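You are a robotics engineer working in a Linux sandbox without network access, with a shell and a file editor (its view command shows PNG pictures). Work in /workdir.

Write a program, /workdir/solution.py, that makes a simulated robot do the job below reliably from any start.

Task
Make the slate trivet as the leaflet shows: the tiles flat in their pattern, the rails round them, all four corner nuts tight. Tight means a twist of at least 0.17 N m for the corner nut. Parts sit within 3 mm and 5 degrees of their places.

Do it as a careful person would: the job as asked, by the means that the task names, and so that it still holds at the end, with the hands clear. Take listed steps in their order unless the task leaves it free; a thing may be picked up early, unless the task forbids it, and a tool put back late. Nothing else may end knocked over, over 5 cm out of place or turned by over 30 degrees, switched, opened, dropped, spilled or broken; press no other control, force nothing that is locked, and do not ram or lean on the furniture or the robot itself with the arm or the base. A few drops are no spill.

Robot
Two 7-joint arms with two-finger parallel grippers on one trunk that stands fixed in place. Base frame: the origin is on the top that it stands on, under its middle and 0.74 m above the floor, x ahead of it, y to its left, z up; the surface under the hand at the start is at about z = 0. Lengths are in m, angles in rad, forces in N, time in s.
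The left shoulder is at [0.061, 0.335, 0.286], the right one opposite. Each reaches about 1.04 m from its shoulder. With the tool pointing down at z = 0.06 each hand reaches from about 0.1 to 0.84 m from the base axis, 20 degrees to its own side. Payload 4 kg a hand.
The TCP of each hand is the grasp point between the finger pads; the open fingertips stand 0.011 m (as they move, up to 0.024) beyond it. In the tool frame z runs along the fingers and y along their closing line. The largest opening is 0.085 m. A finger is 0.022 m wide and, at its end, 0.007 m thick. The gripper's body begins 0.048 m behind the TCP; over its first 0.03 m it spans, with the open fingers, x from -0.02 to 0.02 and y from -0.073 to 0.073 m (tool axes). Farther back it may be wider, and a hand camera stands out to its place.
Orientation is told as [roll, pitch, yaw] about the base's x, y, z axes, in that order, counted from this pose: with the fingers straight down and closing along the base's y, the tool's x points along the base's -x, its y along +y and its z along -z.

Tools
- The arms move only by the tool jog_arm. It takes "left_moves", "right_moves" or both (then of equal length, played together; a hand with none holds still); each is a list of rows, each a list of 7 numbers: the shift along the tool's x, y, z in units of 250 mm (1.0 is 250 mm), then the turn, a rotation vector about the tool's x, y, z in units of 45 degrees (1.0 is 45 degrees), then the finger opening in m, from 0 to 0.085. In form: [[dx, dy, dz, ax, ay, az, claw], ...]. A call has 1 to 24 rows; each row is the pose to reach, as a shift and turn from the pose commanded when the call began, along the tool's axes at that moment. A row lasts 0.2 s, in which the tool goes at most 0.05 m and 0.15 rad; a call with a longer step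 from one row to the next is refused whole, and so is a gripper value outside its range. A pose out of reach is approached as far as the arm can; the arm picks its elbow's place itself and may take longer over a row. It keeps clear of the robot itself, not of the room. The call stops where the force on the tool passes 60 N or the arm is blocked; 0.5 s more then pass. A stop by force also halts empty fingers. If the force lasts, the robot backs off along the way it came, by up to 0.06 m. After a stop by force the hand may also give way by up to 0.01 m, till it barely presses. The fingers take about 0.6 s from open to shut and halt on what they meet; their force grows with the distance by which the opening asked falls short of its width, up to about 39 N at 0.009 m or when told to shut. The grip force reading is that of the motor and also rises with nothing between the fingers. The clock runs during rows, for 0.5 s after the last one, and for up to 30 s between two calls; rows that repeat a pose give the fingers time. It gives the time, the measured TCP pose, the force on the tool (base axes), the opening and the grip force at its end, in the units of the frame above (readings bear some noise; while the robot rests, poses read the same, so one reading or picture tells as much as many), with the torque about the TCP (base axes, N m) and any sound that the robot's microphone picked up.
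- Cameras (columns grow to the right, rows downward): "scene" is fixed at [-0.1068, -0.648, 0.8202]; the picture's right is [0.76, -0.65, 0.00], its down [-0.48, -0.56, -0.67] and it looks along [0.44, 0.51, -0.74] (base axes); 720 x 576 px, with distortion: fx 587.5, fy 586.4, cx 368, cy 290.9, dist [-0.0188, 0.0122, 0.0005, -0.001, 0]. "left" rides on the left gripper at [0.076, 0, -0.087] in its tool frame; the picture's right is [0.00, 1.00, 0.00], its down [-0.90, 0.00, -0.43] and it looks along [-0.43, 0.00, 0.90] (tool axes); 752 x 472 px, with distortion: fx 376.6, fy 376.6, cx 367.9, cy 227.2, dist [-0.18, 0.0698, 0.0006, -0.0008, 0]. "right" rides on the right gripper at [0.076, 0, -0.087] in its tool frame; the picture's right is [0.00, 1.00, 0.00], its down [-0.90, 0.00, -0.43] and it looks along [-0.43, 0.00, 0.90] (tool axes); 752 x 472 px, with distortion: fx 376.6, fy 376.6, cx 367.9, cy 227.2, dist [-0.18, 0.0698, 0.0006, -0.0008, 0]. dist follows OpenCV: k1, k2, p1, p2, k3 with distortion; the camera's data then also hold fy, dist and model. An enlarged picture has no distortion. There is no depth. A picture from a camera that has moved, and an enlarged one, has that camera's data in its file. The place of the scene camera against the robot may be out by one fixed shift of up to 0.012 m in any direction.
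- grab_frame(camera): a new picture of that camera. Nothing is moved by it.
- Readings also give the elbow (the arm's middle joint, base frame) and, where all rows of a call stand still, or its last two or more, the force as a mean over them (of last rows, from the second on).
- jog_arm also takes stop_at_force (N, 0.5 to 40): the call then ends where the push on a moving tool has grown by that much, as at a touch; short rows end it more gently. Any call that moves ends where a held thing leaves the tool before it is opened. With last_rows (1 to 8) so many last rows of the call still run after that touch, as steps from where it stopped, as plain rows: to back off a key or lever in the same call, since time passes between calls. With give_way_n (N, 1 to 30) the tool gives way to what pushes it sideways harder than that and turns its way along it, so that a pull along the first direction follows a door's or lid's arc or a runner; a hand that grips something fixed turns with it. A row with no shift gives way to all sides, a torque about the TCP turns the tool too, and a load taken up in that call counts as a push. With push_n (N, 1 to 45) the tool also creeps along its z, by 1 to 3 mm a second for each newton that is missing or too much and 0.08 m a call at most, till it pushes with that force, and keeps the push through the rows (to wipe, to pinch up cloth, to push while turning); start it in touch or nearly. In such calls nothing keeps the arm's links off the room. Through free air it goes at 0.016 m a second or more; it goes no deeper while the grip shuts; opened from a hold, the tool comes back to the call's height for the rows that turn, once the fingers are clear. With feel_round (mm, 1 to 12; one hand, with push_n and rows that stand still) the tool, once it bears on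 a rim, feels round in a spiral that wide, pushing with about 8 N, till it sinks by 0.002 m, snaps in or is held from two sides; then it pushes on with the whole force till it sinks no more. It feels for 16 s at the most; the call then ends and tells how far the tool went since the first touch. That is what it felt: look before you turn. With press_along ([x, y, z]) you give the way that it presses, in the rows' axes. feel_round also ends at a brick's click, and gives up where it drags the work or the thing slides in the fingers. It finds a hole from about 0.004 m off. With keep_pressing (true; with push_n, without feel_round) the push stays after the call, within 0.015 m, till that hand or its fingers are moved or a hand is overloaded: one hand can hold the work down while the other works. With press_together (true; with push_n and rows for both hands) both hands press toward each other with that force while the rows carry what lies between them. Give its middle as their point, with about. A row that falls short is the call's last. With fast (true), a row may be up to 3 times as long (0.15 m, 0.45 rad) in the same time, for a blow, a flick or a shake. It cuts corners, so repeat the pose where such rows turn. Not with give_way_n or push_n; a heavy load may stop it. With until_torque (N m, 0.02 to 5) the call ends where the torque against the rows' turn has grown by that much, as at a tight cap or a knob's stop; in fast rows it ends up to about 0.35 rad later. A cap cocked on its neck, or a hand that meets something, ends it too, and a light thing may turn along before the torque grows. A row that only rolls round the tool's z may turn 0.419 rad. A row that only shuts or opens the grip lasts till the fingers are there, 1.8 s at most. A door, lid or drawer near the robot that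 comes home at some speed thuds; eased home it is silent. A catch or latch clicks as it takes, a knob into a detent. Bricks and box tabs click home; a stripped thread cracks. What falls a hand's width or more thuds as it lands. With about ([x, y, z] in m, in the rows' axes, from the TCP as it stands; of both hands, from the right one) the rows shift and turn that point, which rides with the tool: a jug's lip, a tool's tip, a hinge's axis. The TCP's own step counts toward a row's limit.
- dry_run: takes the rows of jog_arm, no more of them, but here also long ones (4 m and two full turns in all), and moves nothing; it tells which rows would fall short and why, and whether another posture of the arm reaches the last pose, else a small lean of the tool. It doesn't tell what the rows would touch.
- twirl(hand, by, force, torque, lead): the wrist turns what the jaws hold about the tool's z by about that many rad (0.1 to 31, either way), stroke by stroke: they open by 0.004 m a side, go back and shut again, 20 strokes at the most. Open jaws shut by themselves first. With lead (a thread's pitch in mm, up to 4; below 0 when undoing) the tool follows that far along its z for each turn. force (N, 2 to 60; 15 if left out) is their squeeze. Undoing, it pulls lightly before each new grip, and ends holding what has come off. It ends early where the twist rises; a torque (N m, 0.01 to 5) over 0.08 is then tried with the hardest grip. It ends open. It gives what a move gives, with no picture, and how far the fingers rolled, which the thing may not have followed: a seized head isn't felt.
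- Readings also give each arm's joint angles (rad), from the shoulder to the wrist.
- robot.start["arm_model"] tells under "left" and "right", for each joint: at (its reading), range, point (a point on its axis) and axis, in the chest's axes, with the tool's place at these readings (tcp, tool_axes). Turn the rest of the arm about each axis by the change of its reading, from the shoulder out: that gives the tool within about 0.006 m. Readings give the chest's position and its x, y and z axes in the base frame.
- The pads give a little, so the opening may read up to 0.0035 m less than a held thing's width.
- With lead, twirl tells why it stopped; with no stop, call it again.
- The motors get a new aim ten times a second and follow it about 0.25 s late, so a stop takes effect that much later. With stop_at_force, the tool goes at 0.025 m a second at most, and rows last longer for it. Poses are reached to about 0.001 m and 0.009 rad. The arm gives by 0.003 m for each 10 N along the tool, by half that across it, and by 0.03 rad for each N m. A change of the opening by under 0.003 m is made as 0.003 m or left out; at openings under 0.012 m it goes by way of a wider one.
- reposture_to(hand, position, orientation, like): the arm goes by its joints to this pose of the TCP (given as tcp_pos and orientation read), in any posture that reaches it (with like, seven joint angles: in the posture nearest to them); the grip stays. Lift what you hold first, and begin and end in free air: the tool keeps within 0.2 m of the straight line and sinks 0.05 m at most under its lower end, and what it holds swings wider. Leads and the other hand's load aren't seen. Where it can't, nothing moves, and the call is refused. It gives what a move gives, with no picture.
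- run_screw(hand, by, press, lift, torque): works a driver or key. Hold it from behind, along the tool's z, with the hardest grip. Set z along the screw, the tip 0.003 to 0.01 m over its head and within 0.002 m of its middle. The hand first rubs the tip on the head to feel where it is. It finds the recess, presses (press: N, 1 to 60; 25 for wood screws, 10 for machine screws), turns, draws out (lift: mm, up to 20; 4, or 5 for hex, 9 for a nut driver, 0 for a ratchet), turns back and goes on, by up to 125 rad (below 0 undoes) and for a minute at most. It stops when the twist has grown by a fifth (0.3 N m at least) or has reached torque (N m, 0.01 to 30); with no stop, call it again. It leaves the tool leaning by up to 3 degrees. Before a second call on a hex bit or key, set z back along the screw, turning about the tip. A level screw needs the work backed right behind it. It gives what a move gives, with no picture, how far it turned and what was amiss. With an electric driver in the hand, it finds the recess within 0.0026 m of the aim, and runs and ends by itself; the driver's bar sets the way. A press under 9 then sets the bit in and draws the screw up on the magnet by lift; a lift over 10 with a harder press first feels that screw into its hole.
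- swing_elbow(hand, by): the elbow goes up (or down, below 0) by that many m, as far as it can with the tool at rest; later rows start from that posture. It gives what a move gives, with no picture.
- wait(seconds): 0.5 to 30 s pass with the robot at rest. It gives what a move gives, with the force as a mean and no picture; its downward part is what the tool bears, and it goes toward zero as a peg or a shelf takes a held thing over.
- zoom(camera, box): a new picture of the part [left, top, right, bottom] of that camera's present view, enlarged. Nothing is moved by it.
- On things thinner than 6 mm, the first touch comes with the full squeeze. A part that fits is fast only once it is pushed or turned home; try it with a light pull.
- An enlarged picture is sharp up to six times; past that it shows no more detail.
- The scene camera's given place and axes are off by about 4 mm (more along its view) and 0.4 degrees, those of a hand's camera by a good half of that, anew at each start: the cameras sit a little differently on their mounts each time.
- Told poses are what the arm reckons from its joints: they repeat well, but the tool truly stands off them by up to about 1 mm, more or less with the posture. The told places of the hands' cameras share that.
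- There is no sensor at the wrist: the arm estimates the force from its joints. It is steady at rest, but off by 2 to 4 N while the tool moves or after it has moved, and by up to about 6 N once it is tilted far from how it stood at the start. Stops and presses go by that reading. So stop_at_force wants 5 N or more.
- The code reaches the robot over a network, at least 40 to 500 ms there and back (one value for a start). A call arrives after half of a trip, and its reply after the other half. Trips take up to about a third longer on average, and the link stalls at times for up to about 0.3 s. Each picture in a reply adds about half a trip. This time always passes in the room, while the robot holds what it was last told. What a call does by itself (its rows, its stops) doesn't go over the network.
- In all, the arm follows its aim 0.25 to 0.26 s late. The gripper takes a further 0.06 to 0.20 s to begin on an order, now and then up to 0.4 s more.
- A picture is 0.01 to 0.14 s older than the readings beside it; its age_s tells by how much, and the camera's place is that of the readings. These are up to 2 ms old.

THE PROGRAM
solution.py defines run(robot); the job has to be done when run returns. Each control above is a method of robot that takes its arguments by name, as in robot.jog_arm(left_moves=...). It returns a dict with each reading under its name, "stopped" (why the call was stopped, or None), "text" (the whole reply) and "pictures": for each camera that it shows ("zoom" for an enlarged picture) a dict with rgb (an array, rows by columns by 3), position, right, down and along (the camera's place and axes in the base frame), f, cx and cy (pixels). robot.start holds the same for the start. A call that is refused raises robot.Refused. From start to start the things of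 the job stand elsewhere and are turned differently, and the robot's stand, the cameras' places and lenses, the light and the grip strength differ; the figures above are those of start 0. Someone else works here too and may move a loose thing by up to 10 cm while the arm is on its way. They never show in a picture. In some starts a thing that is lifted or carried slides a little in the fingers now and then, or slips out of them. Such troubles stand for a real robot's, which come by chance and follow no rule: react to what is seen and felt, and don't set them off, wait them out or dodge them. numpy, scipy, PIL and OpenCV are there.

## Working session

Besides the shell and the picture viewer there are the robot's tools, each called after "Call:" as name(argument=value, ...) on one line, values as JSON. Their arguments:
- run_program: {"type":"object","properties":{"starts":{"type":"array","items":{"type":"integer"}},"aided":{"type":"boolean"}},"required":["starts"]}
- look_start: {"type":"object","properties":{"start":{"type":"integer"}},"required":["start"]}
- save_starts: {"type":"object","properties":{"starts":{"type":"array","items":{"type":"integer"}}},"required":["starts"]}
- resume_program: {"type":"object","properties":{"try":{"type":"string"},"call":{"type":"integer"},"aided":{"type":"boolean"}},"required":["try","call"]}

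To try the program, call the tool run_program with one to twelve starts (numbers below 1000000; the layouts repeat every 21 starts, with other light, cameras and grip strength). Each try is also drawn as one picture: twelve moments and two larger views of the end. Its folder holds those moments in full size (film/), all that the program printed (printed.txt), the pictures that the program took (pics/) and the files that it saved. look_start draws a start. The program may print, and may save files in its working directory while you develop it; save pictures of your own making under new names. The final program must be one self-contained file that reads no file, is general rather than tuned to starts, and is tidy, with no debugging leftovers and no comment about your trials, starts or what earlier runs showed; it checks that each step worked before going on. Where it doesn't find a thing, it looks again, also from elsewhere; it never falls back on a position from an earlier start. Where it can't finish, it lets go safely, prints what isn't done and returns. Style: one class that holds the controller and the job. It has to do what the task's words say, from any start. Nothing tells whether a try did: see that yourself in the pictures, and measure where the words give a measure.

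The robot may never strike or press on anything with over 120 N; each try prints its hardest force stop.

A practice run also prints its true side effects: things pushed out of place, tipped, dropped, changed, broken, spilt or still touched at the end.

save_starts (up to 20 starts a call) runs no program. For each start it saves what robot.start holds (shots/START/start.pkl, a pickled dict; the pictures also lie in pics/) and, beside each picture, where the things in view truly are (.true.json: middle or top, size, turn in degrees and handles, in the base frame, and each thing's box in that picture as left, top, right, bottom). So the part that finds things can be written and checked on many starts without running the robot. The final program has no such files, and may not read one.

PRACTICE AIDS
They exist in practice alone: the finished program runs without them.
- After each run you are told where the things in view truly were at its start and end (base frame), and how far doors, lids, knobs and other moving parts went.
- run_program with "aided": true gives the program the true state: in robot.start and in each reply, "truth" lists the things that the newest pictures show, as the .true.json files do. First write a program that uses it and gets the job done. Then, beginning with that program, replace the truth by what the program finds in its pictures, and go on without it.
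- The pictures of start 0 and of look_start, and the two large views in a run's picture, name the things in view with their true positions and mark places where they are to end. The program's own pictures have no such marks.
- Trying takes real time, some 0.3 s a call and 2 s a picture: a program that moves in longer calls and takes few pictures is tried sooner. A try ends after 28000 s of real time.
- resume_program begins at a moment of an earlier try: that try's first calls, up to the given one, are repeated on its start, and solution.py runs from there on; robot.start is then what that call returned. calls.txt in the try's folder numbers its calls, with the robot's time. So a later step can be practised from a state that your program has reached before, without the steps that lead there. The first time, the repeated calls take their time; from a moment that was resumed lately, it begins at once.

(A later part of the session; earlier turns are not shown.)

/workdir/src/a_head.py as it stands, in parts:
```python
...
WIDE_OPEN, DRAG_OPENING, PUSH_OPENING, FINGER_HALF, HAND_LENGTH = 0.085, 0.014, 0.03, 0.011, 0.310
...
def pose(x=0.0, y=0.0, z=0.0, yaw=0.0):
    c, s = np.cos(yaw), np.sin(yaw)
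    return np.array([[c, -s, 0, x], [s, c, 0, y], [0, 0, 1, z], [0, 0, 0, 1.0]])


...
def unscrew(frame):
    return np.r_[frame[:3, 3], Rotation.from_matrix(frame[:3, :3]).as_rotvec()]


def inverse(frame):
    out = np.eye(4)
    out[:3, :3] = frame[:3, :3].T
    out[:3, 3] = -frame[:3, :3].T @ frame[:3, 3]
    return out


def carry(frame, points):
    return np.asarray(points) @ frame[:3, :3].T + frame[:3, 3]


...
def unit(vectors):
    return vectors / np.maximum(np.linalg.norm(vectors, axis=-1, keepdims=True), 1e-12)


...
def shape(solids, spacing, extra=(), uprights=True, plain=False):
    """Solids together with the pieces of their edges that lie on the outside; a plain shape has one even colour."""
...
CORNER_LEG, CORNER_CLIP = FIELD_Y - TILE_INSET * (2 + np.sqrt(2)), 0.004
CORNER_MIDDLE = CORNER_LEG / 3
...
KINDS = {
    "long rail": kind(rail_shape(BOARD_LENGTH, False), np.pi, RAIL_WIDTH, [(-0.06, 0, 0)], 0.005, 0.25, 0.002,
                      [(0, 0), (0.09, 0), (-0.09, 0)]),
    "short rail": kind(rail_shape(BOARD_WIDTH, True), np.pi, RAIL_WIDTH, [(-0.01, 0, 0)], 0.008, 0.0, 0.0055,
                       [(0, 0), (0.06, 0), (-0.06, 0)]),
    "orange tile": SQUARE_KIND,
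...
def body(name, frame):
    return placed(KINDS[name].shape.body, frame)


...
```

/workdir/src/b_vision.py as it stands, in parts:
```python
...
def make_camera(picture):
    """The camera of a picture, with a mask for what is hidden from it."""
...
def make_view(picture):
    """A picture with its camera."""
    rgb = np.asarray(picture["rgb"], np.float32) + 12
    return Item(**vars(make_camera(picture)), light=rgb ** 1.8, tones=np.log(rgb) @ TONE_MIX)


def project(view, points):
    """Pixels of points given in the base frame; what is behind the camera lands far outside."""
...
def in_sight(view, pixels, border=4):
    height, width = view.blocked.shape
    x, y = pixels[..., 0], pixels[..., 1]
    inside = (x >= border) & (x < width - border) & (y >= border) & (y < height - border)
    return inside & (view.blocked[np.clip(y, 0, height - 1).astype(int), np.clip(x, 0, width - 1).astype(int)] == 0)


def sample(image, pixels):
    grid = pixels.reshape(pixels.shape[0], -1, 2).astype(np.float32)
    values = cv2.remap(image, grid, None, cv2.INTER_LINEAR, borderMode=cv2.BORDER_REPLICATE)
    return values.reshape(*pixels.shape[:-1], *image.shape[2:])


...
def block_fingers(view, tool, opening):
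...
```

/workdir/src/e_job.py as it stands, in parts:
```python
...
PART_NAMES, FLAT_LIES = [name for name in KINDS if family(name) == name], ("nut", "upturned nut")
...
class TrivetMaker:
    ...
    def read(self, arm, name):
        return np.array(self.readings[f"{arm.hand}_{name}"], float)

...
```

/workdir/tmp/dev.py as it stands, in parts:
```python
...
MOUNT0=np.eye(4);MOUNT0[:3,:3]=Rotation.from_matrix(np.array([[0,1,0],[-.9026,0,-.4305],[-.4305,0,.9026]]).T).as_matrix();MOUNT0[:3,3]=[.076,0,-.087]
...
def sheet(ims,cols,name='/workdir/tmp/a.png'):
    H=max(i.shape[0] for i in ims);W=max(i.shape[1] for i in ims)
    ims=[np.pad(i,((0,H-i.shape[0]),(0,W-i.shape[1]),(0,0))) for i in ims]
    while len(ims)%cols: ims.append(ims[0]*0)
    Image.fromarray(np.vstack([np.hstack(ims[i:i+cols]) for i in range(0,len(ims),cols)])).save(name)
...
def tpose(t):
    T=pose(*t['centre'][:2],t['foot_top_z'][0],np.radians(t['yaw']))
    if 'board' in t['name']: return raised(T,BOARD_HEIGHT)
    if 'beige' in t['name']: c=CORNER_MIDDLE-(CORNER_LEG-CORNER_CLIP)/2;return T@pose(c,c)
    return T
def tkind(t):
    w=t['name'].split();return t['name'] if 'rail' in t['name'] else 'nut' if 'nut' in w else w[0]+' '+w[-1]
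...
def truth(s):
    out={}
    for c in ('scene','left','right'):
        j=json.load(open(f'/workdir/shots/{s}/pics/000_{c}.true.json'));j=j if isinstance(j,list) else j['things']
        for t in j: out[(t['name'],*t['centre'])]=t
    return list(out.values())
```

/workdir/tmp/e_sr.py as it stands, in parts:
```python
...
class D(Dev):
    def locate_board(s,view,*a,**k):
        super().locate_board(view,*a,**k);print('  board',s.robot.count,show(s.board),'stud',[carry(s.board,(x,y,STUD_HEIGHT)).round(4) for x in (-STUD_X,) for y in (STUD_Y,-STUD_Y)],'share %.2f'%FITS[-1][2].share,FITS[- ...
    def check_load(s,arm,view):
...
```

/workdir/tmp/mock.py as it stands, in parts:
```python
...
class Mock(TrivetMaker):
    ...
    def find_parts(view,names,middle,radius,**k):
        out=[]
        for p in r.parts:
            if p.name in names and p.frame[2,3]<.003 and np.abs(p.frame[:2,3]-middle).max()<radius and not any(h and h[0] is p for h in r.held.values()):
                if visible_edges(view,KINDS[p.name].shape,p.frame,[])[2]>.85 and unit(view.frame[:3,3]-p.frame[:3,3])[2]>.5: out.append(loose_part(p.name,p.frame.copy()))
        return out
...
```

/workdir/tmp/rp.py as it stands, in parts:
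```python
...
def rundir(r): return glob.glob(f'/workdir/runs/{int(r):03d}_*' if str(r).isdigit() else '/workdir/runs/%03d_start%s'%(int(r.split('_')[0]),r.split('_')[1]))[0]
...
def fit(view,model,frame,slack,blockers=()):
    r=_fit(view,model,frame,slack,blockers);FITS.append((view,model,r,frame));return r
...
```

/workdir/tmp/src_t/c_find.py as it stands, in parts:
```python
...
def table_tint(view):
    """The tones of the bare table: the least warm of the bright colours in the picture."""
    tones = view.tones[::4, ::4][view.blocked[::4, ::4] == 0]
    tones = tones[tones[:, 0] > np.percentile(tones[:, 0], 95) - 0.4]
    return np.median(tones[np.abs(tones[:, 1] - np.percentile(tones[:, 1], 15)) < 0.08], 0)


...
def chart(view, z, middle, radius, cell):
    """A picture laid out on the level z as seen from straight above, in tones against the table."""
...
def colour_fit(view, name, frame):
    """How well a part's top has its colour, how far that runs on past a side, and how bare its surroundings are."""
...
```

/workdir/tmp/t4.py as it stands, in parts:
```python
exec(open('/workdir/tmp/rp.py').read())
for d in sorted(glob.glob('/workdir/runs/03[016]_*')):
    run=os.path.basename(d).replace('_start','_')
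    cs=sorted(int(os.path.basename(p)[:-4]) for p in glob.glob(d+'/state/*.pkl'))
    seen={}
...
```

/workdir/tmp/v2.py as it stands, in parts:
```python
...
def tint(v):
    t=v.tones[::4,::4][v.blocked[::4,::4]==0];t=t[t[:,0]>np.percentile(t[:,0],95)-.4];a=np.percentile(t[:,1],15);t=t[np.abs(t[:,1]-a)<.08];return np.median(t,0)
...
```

```bash
cd /workdir; ls runs/039_start112 runs/039_start112/pics | head -30; head -12 runs/039_start112/calls.txt | cut -c1-200; cat runs/039_start112/pics/*_left.json | head -60; cat tmp/dev.py
```

```text
runs/039_start112:
calls.txt
film
film.png
pics
printed.txt
solution.py

runs/039_start112/pics:
000_left.json
000_left.png
000_right.json
000_right.png
000_scene.json
000_scene.png
002_left.json
002_left.png
005_left.json
005_left.png
007_left.json
007_left.png
010_left.json
010_left.png
014_right.json
014_right.png
017_right.json
017_right.png
019_right.json
019_right.png
022_right.json
1 2.8 s jog_arm
2 2.9 s grab_frame
3 6.6 s jog_arm
4 6.7 s grab_frame
5 10.5 s jog_arm
6 10.5 s grab_frame
7 14.2 s jog_arm
8 14.3 s grab_frame
9 24.1 s jog_arm
10 26.4 s jog_arm
11 26.5 s grab_frame
12 30.2 s jog_arm
{"position": [0.3827, 0.0311, 0.3414], "right": [-0.0017, 1.0, 0.0006], "down": [0.9025, 0.0012, 0.4307], "along": [0.4307, 0.0013, -0.9025], "f": 376.6, "cx": 367.9, "cy": 227.2, "fy": 376.6, "dist": [-0.18, 0.0698, 0.0006, -0.0008, 0], "model": "radial", "age_s": 0.091}{"position": [0.407, -0.0922, 0.2571], "right": [0.4982, 0.8671, -0.0007], "down": [0.7843, -0.4503, 0.4267], "along": [0.3696, -0.2131, -0.9044], "f": 376.6, "cx": 367.9, "cy": 227.2, "fy": 376.6, "dist": [-0.18, 0.0698, 0.0006, -0.0008, 0], "model": "radial", "age_s": 0.098}{"position": [0.4342, -0.1755, 0.1872], "right": [-0.9663, 0.2574, 0.0002], "down": [0.232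, 0.871, 0.433], "along": [0.1113, 0.4185, -0.9014], "f": 376.6, "cx": 367.9, "cy": 227.2, "fy": 376.6, "dist": [-0.18, 0.0698, 0.0006, -0.0008, 0], "model": "radial", "age_s": 0.074}{"position": [0.5001, -0.1167, 0.2565], "right": [0.0018, -1.0, 0.0003], "down": [-0.9035, -0.0015, 0.4285], "along": [-0.4285, -0.0011, -0.9035], "f": 376.6, "cx": 367.9, "cy": 227.2, "fy": 376.6, "dist": [-0.18, 0.0698, 0.0006, -0.0008, 0], "model": "radial", "age_s": 0.082}{"position": [0.4338, -0.0583, 0.1861], "right": [0.9656, 0.2598, 0.0004], "down": [0.2343, -0.8713, 0.4313], "along": [0.1125, -0.4164, -0.9022], "f": 376.6, "cx": 367.9, "cy": 227.2, "fy": 376.6, "dist": [-0.18, 0.0698, 0.0006, -0.0008, 0], "model": "radial", "age_s": 0.101}{"position": [-0.0017, -0.1678, 0.1301], "right": [-0.9436, -0.3311, 0.0005], "down": [-0.2189, 0.6251, 0.7492], "along": [-0.2484, 0.7069, -0.6622], "f": 376.6, "cx": 367.9, "cy": 227.2, "fy": 376.6, "dist": [-0.18, 0.0698, 0.0006, -0.0008, 0], "model": "radial", "age_s": 0.087}{"position": [0.1191, -0.1605, 0.1279], "right": [-0.9433, -0.3321, 0.0009], "down": [-0.2199, 0.6266, 0.7476], "along": [-0.2488, 0.7049, -0.6641], "f": 376.6, "cx": 367.9, "cy": 227.2, "fy": 376.6, "dist": [-0.18, 0.0698, 0.0006, -0.0008, 0], "model": "radial", "age_s": 0.095}{"position": [0.1834, 0.0713, 0.1264], "right": [-0.9549, -0.2967, -0.0039], "down": [-0.176, 0.5556, 0.8126], "along": [-0.239, 0.7767, -0.5829], "f": 376.6, "cx": 367.9, "cy": 227.2, "fy": 376.6, "dist": [-0.18, 0.0698, 0.0006, -0.0008, 0], "model": "radial", "age_s": 0.088}{"position": [0.3086, -0.0739, 0.13], "right": [0.0073, 1.0, 0.0042], "down": [0.58, -0.0076, 0.8146], "along": [0.8146, -0.0034, -0.58], "f": 376.6, "cx": 367.9, "cy": 227.2, "fy": 376.6, "dist": [-0.18, 0.0698, 0.0006, -0.0008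, 0], "model": "radial", "age_s": 0.092}{"position": [0.3105, -0.075, 0.1069], "right": [-0.004, 1.0, 0.0031], "down": [0.581, -0.0003, 0.8139], "along": [0.8139, 0.0051, -0.581], "f": 376.6, "cx": 367.9, "cy": 227.2, "fy": 376.6, "dist": [-0.18, 0.0698, 0.0006, -0.0008, 0], "model": "radial", "age_s": 0.077}{"position": [0.31, -0.0743, 0.1079], "right": [-0.0041, 1.0, 0.0012], "down": [0.5847, 0.0014, 0.8113], "along": [0.8113, 0.0041, -0.5847], "f": 376.6, "cx": 367.9, "cy": 227.2, "fy": 376.6, "dist": [-0.18, 0.0698, 0.0006, -0.0008, 0], "model": "radial", "age_s": 0.078}{"position": [0.3102, -0.0744, 0.1075], "right": [-0.0033, 1.0, 0.0008], "down": [0.5847, 0.0013, 0.8113], "along": [0.8113, 0.0031, -0.5847], "f": 376.6, "cx": 367.9, "cy": 227.2, "fy": 376.6, "dist": [-0.18, 0.0698, 0.0006, -0.0008, 0], "model": "radial", "age_s": 0.093}{"position": [0.3098, -0.0742, 0.1567], "right": [-0.0028, 1.0, 0.001], "down": [0.5845, 0.0008, 0.8114], "along": [0.8114, 0.0029, -0.5846], "f": 376.6, "cx": 367.9, "cy": 227.2, "fy": 376.6, "dist": [-0.18, 0.0698, 0.0006, -0.0008, 0], "model": "radial", "age_s": 0.09}{"position": [0.395, -0.1204, 0.182], "right": [-0.7105, 0.7037, 0.0001], "down": [0.6357, 0.6419, 0.4288], "along": [0.3016, 0.3048, -0.9034], "f": 376.6, "cx": 367.9, "cy": 227.2, "fy": 376.6, "dist": [-0.18, 0.0698, 0.0006, -0.0008, 0], "model": "radial", "age_s": 0.098}{"position": [0.305, 0.0097, 0.1807], "right": [-0.8437, -0.5368, -0.0014], "down": [-0.485, 0.7611, 0.4307], "along": [-0.2301, 0.3641, -0.9025], "f": 376.6, "cx": 367.9, "cy": 227.2, "fy": 376.6, "dist": [-0.18, 0.0698, 0.0006, -0.0008, 0], "model": "radial", "age_s": 0.086}{"position": [0.3593, -0.1523, 0.1754], "right": [-1.0, -0.0032, 0.0067], "down": [-0.0001, 0.9048, 0.4259], "along": [-0.0074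, 0.4259, -0.9048], "f": 376.6, "cx": 367.9, "cy": 227.2, "fy": 376.6, "dist": [-0.18, 0.0698, 0.0006, -0.0008, 0], "model": "radial", "age_s": 0.074}{"position": [0.3604, -0.1522, 0.1542], "right": [-1.0, -0.005, 0.0064], "down": [-0.0017, 0.9048, 0.4258], "along": [-0.0079, 0.4258, -0.9048], "f": 376.6, "cx": 367.9, "cy": 227.2, "fy": 376.6, "dist": [-0.18, 0.0698, 0.0006, -0.0008, 0], "model": "radial", "age_s": 0.103}{"position": [0.3591, -0.1519, 0.1536], "right": [-1.0, -0.0046, -0.0003], "down": [-0.0043, 0.9041, 0.4273], "along": [-0.0017, 0.4273, -0.9041], "f": 376.6, "cx": 367.9, "cy": 227.2, "fy": 376.6, "dist": [-0.18, 0.0698, 0.0006, -0.0008, 0], "model": "radial", "age_s": 0.094}{"position": [0.3597, -0.1522, 0.2019], "right": [-1.0, -0.0043, -0.0002], "down": [-0.004, 0.9038, 0.428], "along": [-0.0017, 0.428, -0.9038], "f": 376.6, "cx": 367.9, "cy": 227.2, "fy": 376.6, "dist": [-0.18, 0.0698, 0.0006, -0.0008, 0], "model": "radial", "age_s": 0.08}{"position": [0.3786, -0.157, 0.182], "right": [-1.0, -0.0032, -0.0021], "down": [-0.0038, 0.902, 0.4319], "along": [0.0006, 0.4319, -0.902], "f": 376.6, "cx": 367.9, "cy": 227.2, "fy": 376.6, "dist": [-0.18, 0.0698, 0.0006, -0.0008, 0], "model": "radial", "age_s": 0.103}{"position": [0.3609, 0.1054, 0.3659], "right": [-0.597, -0.8023, -0.0027], "down": [-0.7249, 0.5379, 0.4303], "along": [-0.3437, 0.2589, -0.9027], "f": 376.6, "cx": 367.9, "cy": 227.2, "fy": 376.6, "dist": [-0.18, 0.0698, 0.0006, -0.0008, 0], "model": "radial", "age_s": 0.087}{"position": [0.2803, 0.0783, 0.3661], "right": [-0.964, 0.2659, 0.0005], "down": [0.2403, 0.8704, 0.4297], "along": [0.1139, 0.4143, -0.903], "f": 376.6, "cx": 367.9, "cy": 227.2, "fy": 376.6, "dist": [-0.18, 0.0698, 0.0006, -0.0008, 0], "model": "radial", "age_s": 0.071}import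 sys,pickle,json,time,glob,os
from PIL import Image
SRC=os.environ.get('SRC','/workdir/src')
for f in sorted(glob.glob(SRC+'/[a-d]_*.py')): exec(compile(open(f).read(),f,'exec'))
np.set_printoptions(precision=4,suppress=True,linewidth=200)
_mv=make_view
def make_view(p):
    v=_mv(p);v.rgb=np.asarray(p['rgb'],np.float32);return v
def ld(run,n): return pickle.load(open(f'/workdir/runs/{run}/{n}.pkl','rb'))
def tool_of(d,h):
    T=np.eye(4);T[:3,:3]=Rotation.from_euler('xyz',d[h+'_orientation']).as_matrix();T=T@TOOL_DOWN;T[:3,3]=d[h+'_tcp_pos'];return T
MOUNT0=np.eye(4);MOUNT0[:3,:3]=Rotation.from_matrix(np.array([[0,1,0],[-.9026,0,-.4305],[-.4305,0,.9026]]).T).as_matrix();MOUNT0[:3,3]=[.076,0,-.087]
def hview(p,mount=MOUNT0,h=None):
    h=h or p.get('hand','left');T=tool_of(p['state'],h);v=make_view(p,T@mount);block_fingers(v,T,p['state'][h+'_opening']);v.tool=T;return v
def draw(view,fits,k=2,crop=None):
    im=view.rgb.copy();im[view.blocked>0]=im[view.blocked>0]*.7+[0,0,70]
    im=cv2.resize(im.clip(0,255).astype(np.uint8),None,fx=k,fy=k,interpolation=cv2.INTER_CUBIC)
    for r in fits:
        if not hasattr(r,'edges'): continue
        for e,g,o in zip(r.edges,r.good,r.outline):
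            a,b=(project(view,carry(r.frame,[e[:3]-e[3:6]*e[6]*.6,e[:3]+e[3:6]*e[6]*.6]))+.5)*k-.5
            cv2.line(im,tuple((a*16).round().astype(int)),tuple((b*16).round().astype(int)),((0,255,0) if o else (0,200,255)) if g else (255,0,0),1,cv2.LINE_AA,4)
    if crop is not None: im=im[crop[1]*k:crop[3]*k,crop[0]*k:crop[2]*k]
    return im
def sheet(ims,cols,name='/workdir/tmp/a.png'):
    H=max(i.shape[0] for i in ims);W=max(i.shape[1] for i in ims)
    ims=[np.pad(i,((0,H-i.shape[0]),(0,W-i.shape[1]),(0,0))) for i in ims]
    while len(ims)%cols: ims.append(ims[0]*0)
    Image.fromarray(np.vstack([np.hstack(ims[i:i+cols]) for i in range(0,len(ims),cols)])).save(name)
def show(T): 
    s=unscrew(T);return '[%.1f %.1f %.1f | %.2f %.2f %.2f]'%(*(s[:3]*1000),*np.degrees(Rotation.from_matrix(T[:3,:3]).as_euler('xyz')))
def tpose(t):
    T=pose(*t['centre'][:2],t['foot_top_z'][0],np.radians(t['yaw']))
    if 'board' in t['name']: return raised(T,BOARD_HEIGHT)
    if 'beige' in t['name']: c=CORNER_MIDDLE-(CORNER_LEG-CORNER_CLIP)/2;return T@pose(c,c)
    return T
def tkind(t):
    w=t['name'].split();return t['name'] if 'rail' in t['name'] else 'nut' if 'nut' in w else w[0]+' '+w[-1]
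def start(s): return pickle.load(open(f'/workdir/shots/{s}/start.pkl','rb'))
def truth(s):
    out={}
    for c in ('scene','left','right'):
        j=json.load(open(f'/workdir/shots/{s}/pics/000_{c}.true.json'));j=j if isinstance(j,list) else j['things']
        for t in j: out[(t['name'],*t['centre'])]=t
    return list(out.values())
```

View /workdir/runs/039_start112/film.png

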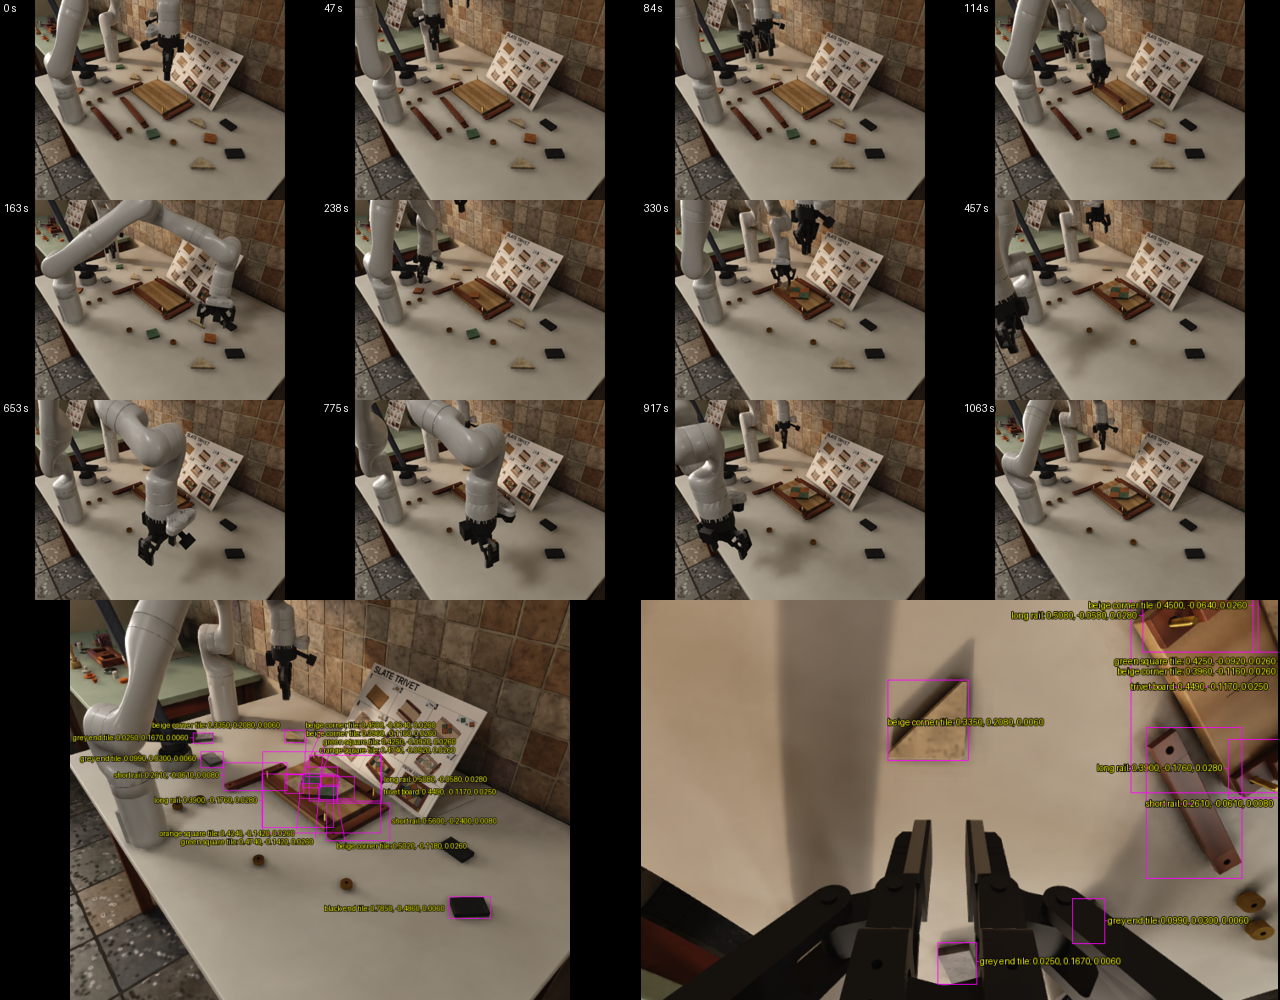

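View /workdir/runs/039_start113/film.png

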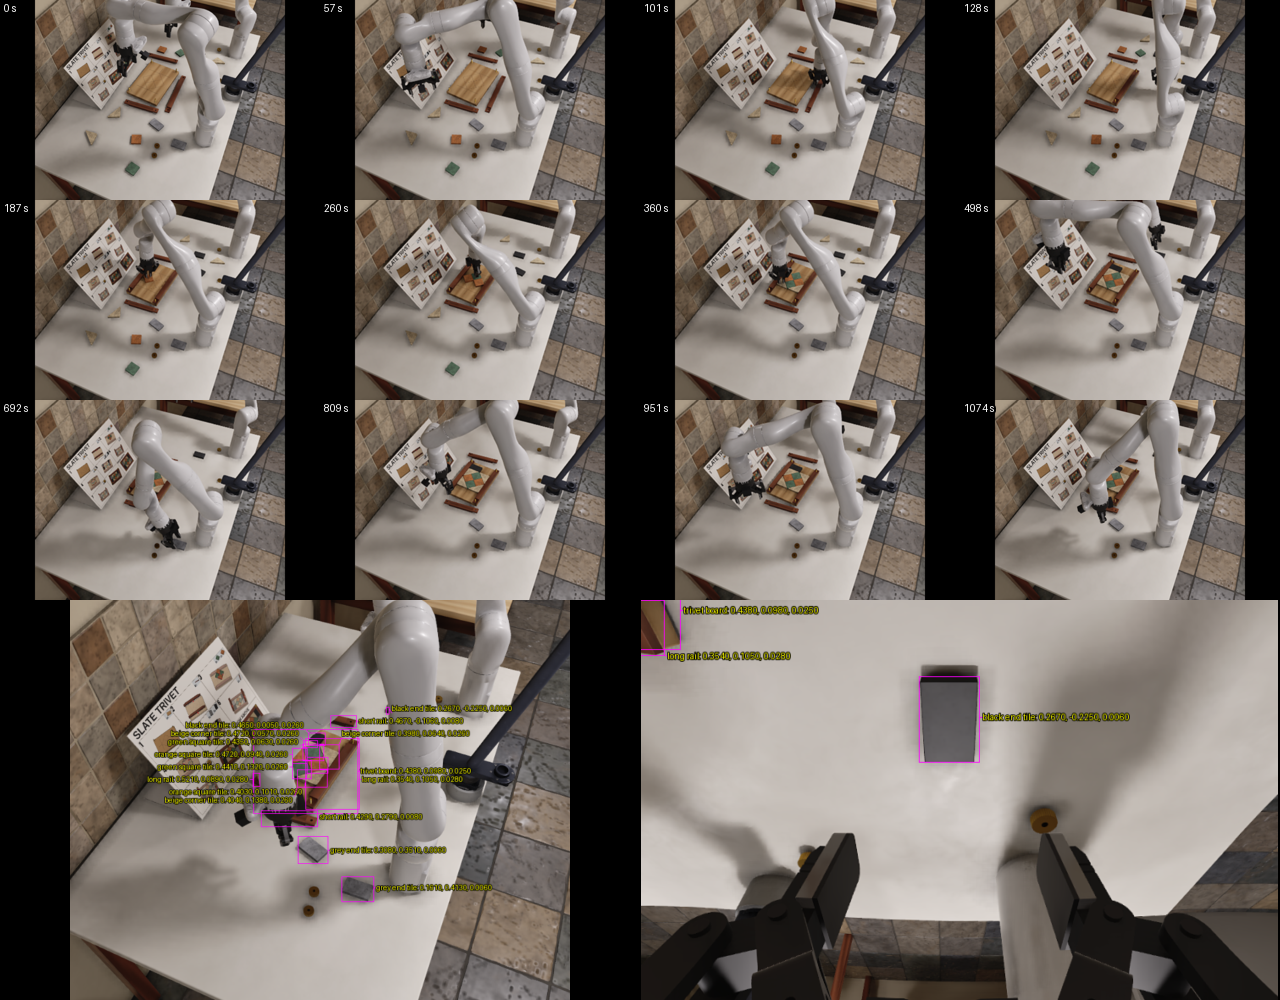

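```bash
cd /workdir && export OMP_NUM_THREADS=1 OPENBLAS_NUM_THREADS=1 && cat > tmp/pv.py <<'E'
exec(open('/workdir/tmp/rp.py').read())
def pics(run):
    return [p for p in sorted(glob.glob(rundir(run)+'/pics/*.png'),key=lambda p:int(os.path.basename(p).split('_')[0])) if 'scene' not in p]
TINT={}
def pview(p,opening=WIDE_OPEN):
    d=json.load(open(p[:-4]+'.json'));d['rgb']=np.array(Image.open(p).convert('RGB'));v=make_view(d)
    v.tool=v.frame@inverse(MOUNT0);block_fingers(v,v.tool,opening);v.tint=table_tint(v);v.own=v.tint.copy()
    h=p.split('_')[-1][:-4];key=(os.path.dirname(p),h)
    if key not in TINT:
        TINT[key]=None;TINT[key]=pview(os.path.dirname(p)+f'/000_{h}.png').own
    if TINT[key] is not None: v.tint[1:]=TINT[key][1:]
    return v
def cam(p):
    d=json.load(open(p[:-4]+'.json'));d['rgb']=np.zeros((472,752,3));v=make_camera(d);v.tool=v.frame@inverse(MOUNT0);block_fingers(v,v.tool,WIDE_OPEN);return v
E
cat > tmp/t6.py <<'E'
exec(open('/workdir/tmp/pv.py').read())
run,name,x,y,yaw=sys.argv[1],sys.argv[2],*map(float,sys.argv[3:6])
T=pose(x,y,0,np.radians(yaw))
if 'beige' in name: c=CORNER_MIDDLE-(CORNER_LEG-CORNER_CLIP)/2;T=T@pose(c,c)
ims=[]
for p in pics(run):
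    c=cam(p)
    if not in_sight(c,project(c,body(name,T).corners)).all() or unit(c.frame[:3,3]-T[:3,3])[2]<0.45: continue
    v=pview(p);model=KINDS[name].shape
    plan=chart(v,0.008,T[:2,3],0.12,0.002)
    pts=carry(T,np.c_[model.outline*0.5,np.full(len(model.outline),0.012)])
    n=plan.tones.shape[0]//2
    r=fit(v,model,T,(0.003,0.003,0.0005,0,0,0.08))
    found=find_parts(v,PART_NAMES,T[:2,3],0.12)
    print(os.path.basename(p),'h %.2f'%v.frame[2,3],'d %.2f'%np.linalg.norm(v.frame[:3,3]-T[:3,3]),'tint',v.tint.round(2),v.own[1:].round(2),'chart',plan.tones[n-3:n+3,n-3:n+3].mean((0,1)).round(2),'raw',(sample(v.tones,project(v,pts)[None])[0].mean(0)-v.tint).round(2),
      'share %.2f'%r.share,'col',np.round(colour_fit(v,name,r.frame),2),[q.name for q in found if np.linalg.norm(q.frame[:2,3]-T[:2,3])<0.03])
    u=project(v,T[:3,3]).astype(int);im=np.pad(v.rgb.astype(np.uint8),((100,100),(100,100),(0,0)))[u[1]:u[1]+200,u[0]:u[0]+200].copy()
    cv2.putText(im,os.path.basename(p)[:-4],(3,14),0,0.5,(255,0,255));ims.append(im)
sheet(ims[:40],8,sys.argv[6])
E
python tmp/t6.py 39_112 "beige tile" 0.335 0.208 0 tmp/a.png > tmp/o1.txt & python tmp/t6.py 39_113 "black tile" 0.267 -0.225 91 tmp/b.png > tmp/o2.txt; wait; cat tmp/o1.txt; echo; cat tmp/o2.txt
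```

```text
014_right.png h 0.26 d 0.44 tint [5.16 0.2  0.1 ] [0.23 0.12] chart [-0.35  0.31  0.12] raw [-0.3   0.36  0.14] share 1.00 col [0.43 1.   0.65] []
025_right.png h 0.37 d 0.50 tint [4.98 0.2  0.1 ] [0.2 0.1] chart [-0.36  0.32  0.12] raw [-0.07  0.34  0.13] share 1.00 col [0.33 1.   0.6 ] []
037_right.png h 0.36 d 0.42 tint [5.07 0.2  0.1 ] [0.21 0.11] chart [-0.38  0.31  0.12] raw [-0.21  0.35  0.14] share 0.97 col [0.28 1.   0.59] []
044_right.png h 0.37 d 0.40 tint [5.07 0.2  0.1 ] [0.21 0.11] chart [-0.36  0.3   0.12] raw [-0.24  0.33  0.14] share 0.84 col [0.51 0.99 0.72] []
127_right.png h 0.37 d 0.44 tint [5.19 0.2  0.1 ] [0.2  0.11] chart [-0.32  0.26  0.1 ] raw [-0.3   0.31  0.13] share 0.97 col [0.7  1.   0.84] []
256_right.png h 0.20 d 0.34 tint [5.07 0.2  0.1 ] [0.21 0.11] chart [-0.36  0.29  0.11] raw [-0.25  0.34  0.14] share 0.97 col [0.39 0.61 0.67] []
306_left.png h 0.37 d 0.38 tint [5.04 0.21 0.11] [0.23 0.11] chart [-0.34  0.26  0.09] raw [-0.19  0.32  0.11] share 1.00 col [0.72 1.   0.92] []
308_left.png h 0.37 d 0.39 tint [5.09 0.21 0.11] [0.25 0.12] chart [-0.35  0.27  0.09] raw [-0.28  0.32  0.12] share 1.00 col [0.61 0.91 0.82] []
400_right.png h 0.29 d 0.35 tint [4.97 0.2  0.1 ] [0.19 0.1 ] chart [-0.37  0.33  0.13] raw [-0.23  0.35  0.14] share 1.00 col [0.23 1.   0.53] []
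528_right.png h 0.29 d 0.33 tint [5.07 0.2  0.1 ] [0.26 0.13] chart [-0.35  0.26  0.1 ] raw [-0.22  0.33  0.14] share 0.64 col [0.63 0.93 0.71] []
531_right.png h 0.19 d 0.20 tint [5.06 0.2  0.1 ] [0.27 0.14] chart [-0.38  0.3   0.11] raw [-0.25  0.35  0.14] share 0.84 col [0.41 0.95 0.7 ] []
537_right.png h 0.29 d 0.32 tint [5.07 0.2  0.1 ] [0.26 0.13] chart [-0.34  0.26  0.1 ] raw [-0.19  0.31  0.13] share 0.64 col [0.81 1.   0.78] []
540_right.png h 0.19 d 0.20 tint [5.09 0.2  0.1 ] [0.28 0.14] chart [-0.36  0.27  0.1 ] raw [-0.21  0.33  0.13] share 0.86 col [0.75 1.   0.77] []
544_right.png h 0.29 d 0.33 tint [5.06 0.2  0.1 ] [0.26 0.13] chart [-0.35  0.26  0.1 ] raw [-0.2   0.32  0.13] share 0.69 col [0.76 1.   0.76] []
547_right.png h 0.19 d 0.20 tint [5.11 0.2  0.1 ] [0.28 0.14] chart [-0.33  0.25  0.09] raw [-0.18  0.31  0.13] share 0.84 col [0.86 0.82 0.86] []
551_right.png h 0.29 d 0.33 tint [5.17 0.2  0.1 ] [0.25 0.13] chart [-0.34  0.26  0.1 ] raw [-0.23  0.32  0.13] share 1.00 col [0.72 1.   0.8 ] []
553_right.png h 0.29 d 0.33 tint [5.1 0.2 0.1] [0.26 0.13] chart [-0.34  0.25  0.1 ] raw [-0.2   0.32  0.13] share 0.67 col [0.77 1.   0.75] []
555_right.png h 0.19 d 0.20 tint [5.1 0.2 0.1] [0.27 0.14] chart [-0.33  0.25  0.09] raw [-0.18  0.31  0.13] share 0.84 col [0.91 0.98 0.73] []
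561_right.png h 0.29 d 0.33 tint [5.13 0.2  0.1 ] [0.25 0.13] chart [-0.34  0.27  0.1 ] raw [-0.23  0.32  0.13] share 1.00 col [0.69 1.   0.76] []
563_right.png h 0.29 d 0.33 tint [5.18 0.2  0.1 ] [0.26 0.13] chart [-0.34  0.25  0.1 ] raw [-0.2   0.31  0.13] share 0.69 col [0.83 0.98 0.75] []
565_right.png h 0.19 d 0.20 tint [5.14 0.2  0.1 ] [0.28 0.14] chart [-0.35  0.25  0.09] raw [-0.17  0.31  0.13] share 0.84 col [0.85 0.99 0.83] []

021_right.png h 0.26 d 0.47 tint [5.14 0.2  0.12] [0.19 0.11] chart [-0.95 -0.06 -0.01] raw [-0.87 -0.08 -0.02] share 1.00 col [1.   0.   0.87] ['black tile']
030_right.png h 0.37 d 0.53 tint [5.18 0.2  0.12] [0.18 0.11] chart [-0.96 -0.06 -0.  ] raw [-0.94 -0.07 -0.01] share 1.00 col [1. 0. 1.] ['black tile']
279_right.png h 0.14 d 0.27 tint [5.28 0.2  0.12] [0.18 0.11] chart [-0.76 -0.04 -0.  ] raw [-0.68 -0.06 -0.01] share 1.00 col [0.99 0.14 0.88] ['black tile']
284_right.png h 0.14 d 0.27 tint [5.23 0.2  0.12] [0.18 0.11] chart [-0.76 -0.04  0.  ] raw [-0.67 -0.08 -0.01] share 1.00 col [0.99 0.31 0.88] ['black tile']
310_right.png h 0.18 d 0.22 tint [5.23 0.2  0.12] [0.18 0.11] chart [-0.99 -0.05 -0.  ] raw [-1.01 -0.08 -0.01] share 1.00 col [1. 0. 1.] ['black tile']
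341_right.png h 0.16 d 0.20 tint [5.25 0.2  0.12] [0.18 0.11] chart [-0.59 -0.05 -0.  ] raw [-0.56 -0.07 -0.01] share 0.94 col [0.43 0.   1.  ] ['grey tile']
343_right.png h 0.37 d 0.40 tint [5.21 0.2  0.12] [0.18 0.11] chart [-0.99 -0.04 -0.  ] raw [-0.92 -0.07 -0.02] share 0.88 col [1.   0.18 1.  ] ['black tile']
345_right.png h 0.16 d 0.20 tint [5.32 0.2  0.12] [0.18 0.11] chart [-0.59 -0.05 -0.  ] raw [-0.56 -0.07 -0.01] share 0.97 col [0.39 0.   1.  ] ['grey tile']
514_left.png h 0.37 d 0.49 tint [5.33 0.09 0.05] [0.07 0.04] chart [-1.04 -0.06 -0.  ] raw [-1.05 -0.1  -0.03] share 1.00 col [1. 0. 1.] ['black tile']
517_right.png h 0.16 d 0.20 tint [5.3  0.2  0.12] [0.18 0.11] chart [-0.59 -0.05 -0.  ] raw [-0.56 -0.08 -0.01] share 0.94 col [0.43 0.   1.  ] ['grey tile']
521_right.png h 0.17 d 0.21 tint [5.28 0.2  0.12] [0.18 0.11] chart [-0.6  -0.05 -0.01] raw [-0.56 -0.08 -0.02] share 0.94 col [0.47 0.   1.  ] ['grey tile']
530_right.png h 0.29 d 0.32 tint [5.27 0.2  0.12] [0.18 0.11] chart [-0.7  -0.05 -0.  ] raw [-0.61 -0.07 -0.02] share 1.00 col [0.74 0.   1.  ] ['black tile']
532_right.png h 0.16 d 0.20 tint [5.31 0.2  0.12] [0.18 0.11] chart [-0.59 -0.05 -0.  ] raw [-0.57 -0.08 -0.01] share 0.94 col [0.43 0.01 1.  ] ['grey tile']
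534_right.png h 0.37 d 0.55 tint [5.2  0.2  0.12] [0.19 0.11] chart [-0.99 -0.05 -0.  ] raw [-0.87 -0.07 -0.01] share 1.00 col [1.   0.13 1.  ] ['black tile']
536_right.png h 0.16 d 0.20 tint [5.19 0.2  0.12] [0.18 0.11] chart [-0.59 -0.04 -0.  ] raw [-0.56 -0.07 -0.01] share 0.97 col [0.47 0.   1.  ] ['grey tile']
```

View /workdir/tmp/a.png

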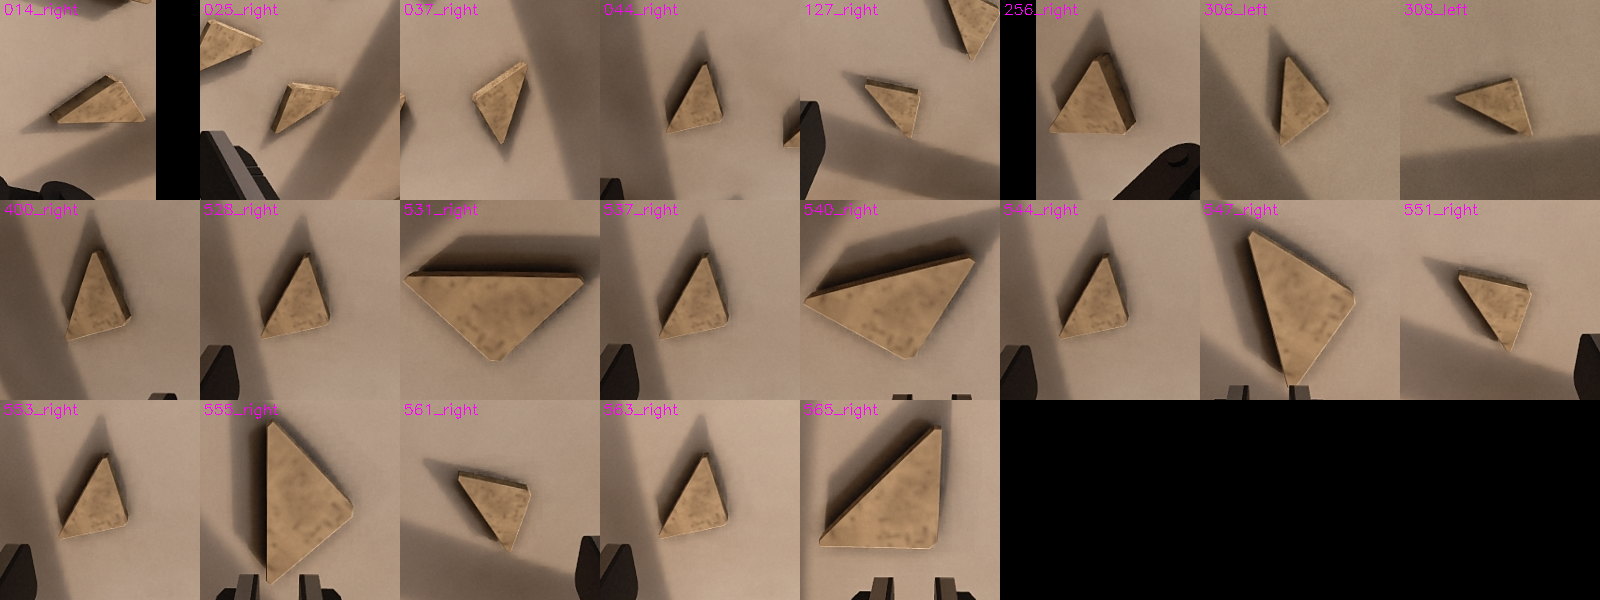

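View /workdir/tmp/b.png

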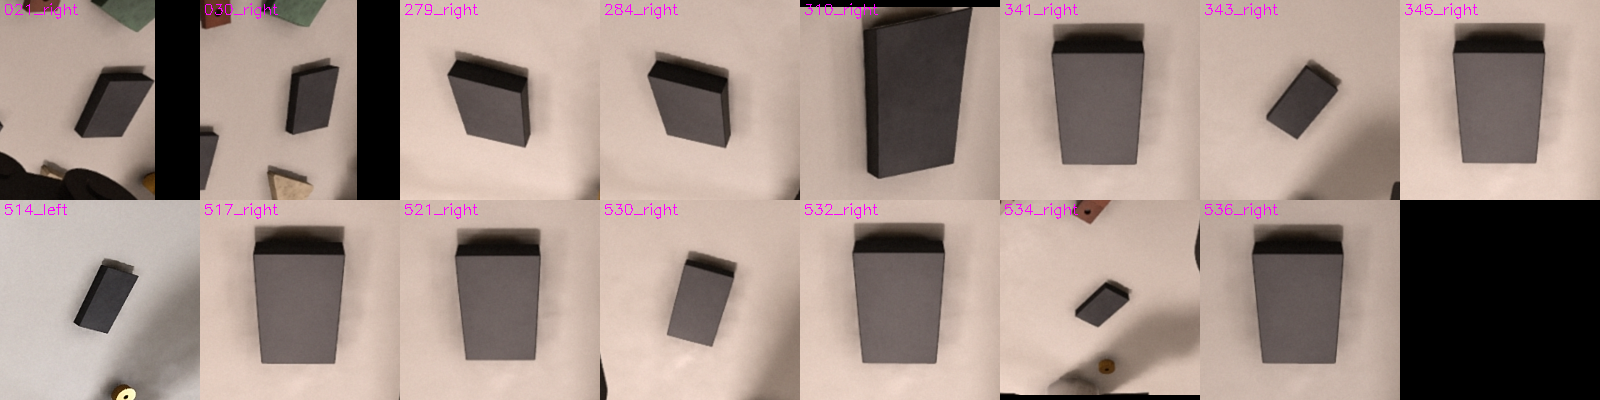

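```bash
cd /workdir && export OMP_NUM_THREADS=1 OPENBLAS_NUM_THREADS=1 && ls shots | tr '\n' ' '; df -h /workdir | tail -1; ls runs | tr '\n' ' '; python - <<'E'
exec(open('/workdir/tmp/pv.py').read())
import collections
L=collections.defaultdict(dict)
for s in os.listdir('/workdir/shots'):
    for t in truth(int(s)):
        L[int(s)%21].setdefault((t['name'],round(t['centre'][0],2),round(t['centre'][1],2)),t)
for k in sorted(L): print(k,len(L[k]),collections.Counter(tkind(t) for t in L[k].values()).most_common())
print(list(L[0].values())[5])
E
```

```text
0 1 10 11 12 13 14 15 16 17 18 19 2 21 22 26 28 3 36 39 4 5 6 7 8 9 /dev/vda        252G   11G   71G  14% /
002_start1 003_start1 004_start1 005_start1 007_start1 008_start1 009_start1 010_start1 011_start1 012_start1 013_start1 014_start1 015_start1 016_start1 017_start1 018_start1 019_start1 020_start3 020_start6 021_start0 021_start11 021_start13 021_start15 021_start18 021_start2 021_start20 021_start4 021_start5 021_start7 021_start8 021_start9 022_start0 022_start20 022_start5 023_start23 023_start28 023_start30 023_start36 024_start23 025_start23 026_start26 026_start32 026_start34 026_start36 026_start39 026_start41 027_start1 028_start3 028_start7 029_start39 030_start22 030_start24 030_start25 030_start27 030_start29 030_start31 030_start49 030_start55 031_start33 031_start35 031_start37 031_start38 031_start40 031_start47 031_start48 031_start53 031_start60 031_start62 032_start33 033_start33 034_start55 035_start55 036_start42 036_start44 036_start51 036_start54 036_start57 036_start69 036_start74 036_start83 037_start1 037_start12 037_start14 038_start51 039_start105 039_start106 039_start107 039_start108 039_start109 039_start110 039_start111 039_start112 039_start113 039_start114 039_start115 039_start116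 0 16 [('beige tile', 4), ('long rail', 2), ('short rail', 2), ('orange tile', 2), ('green tile', 2), ('grey tile', 2), ('trivet board', 1), ('black tile', 1)]
1 17 [('beige tile', 4), ('long rail', 2), ('short rail', 2), ('orange tile', 2), ('green tile', 2), ('grey tile', 2), ('black tile', 2), ('trivet board', 1)]
2 16 [('beige tile', 4), ('long rail', 2), ('short rail', 2), ('orange tile', 2), ('green tile', 2), ('grey tile', 2), ('trivet board', 1), ('black tile', 1)]
3 16 [('beige tile', 4), ('long rail', 2), ('short rail', 2), ('orange tile', 2), ('green tile', 2), ('grey tile', 2), ('trivet board', 1), ('black tile', 1)]
4 16 [('beige tile', 4), ('long rail', 2), ('short rail', 2), ('orange tile', 2), ('green tile', 2), ('grey tile', 2), ('trivet board', 1), ('black tile', 1)]
5 17 [('beige tile', 4), ('long rail', 2), ('short rail', 2), ('orange tile', 2), ('green tile', 2), ('black tile', 2), ('grey tile', 2), ('trivet board', 1)]
6 16 [('beige tile', 4), ('long rail', 2), ('short rail', 2), ('orange tile', 2), ('green tile', 2), ('grey tile', 2), ('trivet board', 1), ('black tile', 1)]
7 16 [('beige tile', 4), ('long rail', 2), ('short rail', 2), ('orange tile', 2), ('green tile', 2), ('grey tile', 2), ('trivet board', 1), ('black tile', 1)]
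8 16 [('beige tile', 4), ('long rail', 2), ('short rail', 2), ('orange tile', 2), ('green tile', 2), ('grey tile', 2), ('trivet board', 1), ('black tile', 1)]
9 16 [('beige tile', 4), ('long rail', 2), ('short rail', 2), ('orange tile', 2), ('green tile', 2), ('grey tile', 2), ('trivet board', 1), ('black tile', 1)]
10 16 [('beige tile', 4), ('long rail', 2), ('short rail', 2), ('orange tile', 2), ('green tile', 2), ('grey tile', 2), ('trivet board', 1), ('black tile', 1)]
11 16 [('beige tile', 4), ('long rail', 2), ('short rail', 2), ('green tile', 2), ('black tile', 2), ('grey tile', 2), ('trivet board', 1), ('orange tile', 1)]
12 16 [('beige tile', 4), ('long rail', 2), ('short rail', 2), ('orange tile', 2), ('green tile', 2), ('grey tile', 2), ('trivet board', 1), ('black tile', 1)]
13 16 [('beige tile', 4), ('long rail', 2), ('short rail', 2), ('orange tile', 2), ('green tile', 2), ('grey tile', 2), ('trivet board', 1), ('black tile', 1)]
14 16 [('beige tile', 4), ('long rail', 2), ('short rail', 2), ('orange tile', 2), ('green tile', 2), ('grey tile', 2), ('trivet board', 1), ('black tile', 1)]
15 17 [('beige tile', 4), ('green tile', 3), ('long rail', 2), ('short rail', 2), ('orange tile', 2), ('grey tile', 2), ('trivet board', 1), ('black tile', 1)]
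16 16 [('beige tile', 4), ('long rail', 2), ('short rail', 2), ('orange tile', 2), ('green tile', 2), ('grey tile', 2), ('trivet board', 1), ('black tile', 1)]
17 16 [('beige tile', 4), ('long rail', 2), ('short rail', 2), ('orange tile', 2), ('green tile', 2), ('grey tile', 2), ('trivet board', 1), ('black tile', 1)]
18 17 [('beige tile', 4), ('long rail', 2), ('short rail', 2), ('orange tile', 2), ('green tile', 2), ('black tile', 2), ('grey tile', 2), ('trivet board', 1)]
19 16 [('beige tile', 4), ('long rail', 2), ('short rail', 2), ('orange tile', 2), ('green tile', 2), ('grey tile', 2), ('trivet board', 1), ('black tile', 1)]
{'name': 'orange square tile', 'centre': [0.147, 0.231, 0.006], 'size': [0.048, 0.048, 0.012], 'yaw': -135.0, 'tilt': 0, 'foot_top_z': [0.0, 0.012]}
```

```bash
cd /workdir && export OMP_NUM_THREADS=1 OPENBLAS_NUM_THREADS=1 && cat > tmp/harvest.py <<'E'
exec(open('/workdir/tmp/pv.py').read())
import collections
L=collections.defaultdict(list)
def add(k,name,T):
    if not any(n==name and np.linalg.norm(F[:2,3]-T[:2,3])<0.015 for n,F in L[k]): L[k].append((name,T))
for s in os.listdir('/workdir/shots'):
    for t in truth(int(s)):
        if 'board' not in t['name']: add(int(s)%21,tkind(t),tpose(t))
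for d in sorted(glob.glob('/workdir/runs/03[016]_*')):
    k=int(d.split('start')[1])%21
    cs=sorted(int(os.path.basename(p)[:-4]) for p in glob.glob(d+'/state/*.pkl'))
    for p in pickle.load(open(d+f'/state/{cs[0]}.pkl','rb'))['loose']: add(k,p.name,p.frame)
add(8,'black tile',pose(0.267,-0.225,0,np.radians(91)))
runs=[os.path.basename(d).replace('_start','_') for d in sorted(glob.glob('/workdir/runs/0[23]*')) if os.path.basename(d)[:3] in ('020','021','023','026','030','031','036','039')]
out=[];part=int(sys.argv[1])
for run in runs[part::2]:
    k=int(run.split('_')[1])%21;last={};gone=collections.Counter();n0=len(out)
    for p in pics(run):
        c=cam(p);h=p[-8:]
        if h in last and np.abs(unscrew(inverse(last[h])@c.frame)/np.repeat([0.03,0.15],3)).max()<1: continue
        last[h]=c.frame
        todo=[(i,n,T) for i,(n,T) in enumerate(L[k]) if gone[i]<4 and in_sight(c,project(c,body(n,T).corners)).all() and unit(c.frame[:3,3]-T[:3,3])[2]>0.5]
        if not todo: continue
        v=pview(p)
        for i,name,T in todo:
            model=KINDS[name].shape;size=np.abs(model.outline).max()
            r=_fit(v,model,T,(0.003,0.003,0.0005,0,0,min(0.05,0.002/size) if KINDS[name].period else 0))
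            if r.share<0.8 or r.whole<0.9: gone[i]+=1;continue
            gone[i]=0
            out.append(dict(run=run,file=p,id=i,name=name,frame=r.frame,share=r.share,support=r.support,eye=v.frame[:3,3].copy()))
    print(run,len(out)-n0,flush=True)
    pickle.dump(out,open(f'/workdir/tmp/harvest{part}.pkl','wb'))
E
(python tmp/harvest.py 0 > tmp/h0.txt 2>&1 & python tmp/harvest.py 1 > tmp/h1.txt 2>&1; wait); cat tmp/h0.txt tmp/h1.txt | tr '\n' ';'
```

```text
020_3 120;021_0 121;021_13 108;021_18 107;021_20 161;021_5 139;021_8 367;023_23 95;023_30 102;026_26 129;026_34 85;026_39 122;030_22 100;030_25 107;030_29 86;030_49 95;031_33 104;031_37 104;031_40 133;031_48 97;031_60 105;036_42 103;036_51 227;036_57 128;036_74 108;039_105 101;039_107 98;039_109 130;039_111 96;039_113 209;039_115 89;020_6 94;021_11 120;021_15 116;021_2 350;021_4 340;021_7 384;021_9 285;023_28 104;023_36 82;026_32 114;026_36 88;026_41 101;030_24 162;030_27 139;030_31 90;030_55 95;031_35 129;031_38 97;031_47 138;031_53 110;031_62 106;036_44 93;036_54 114;036_69 84;036_83 107;039_106 139;039_108 127;039_110 122;039_112 154;039_114 91;039_116 96;
```

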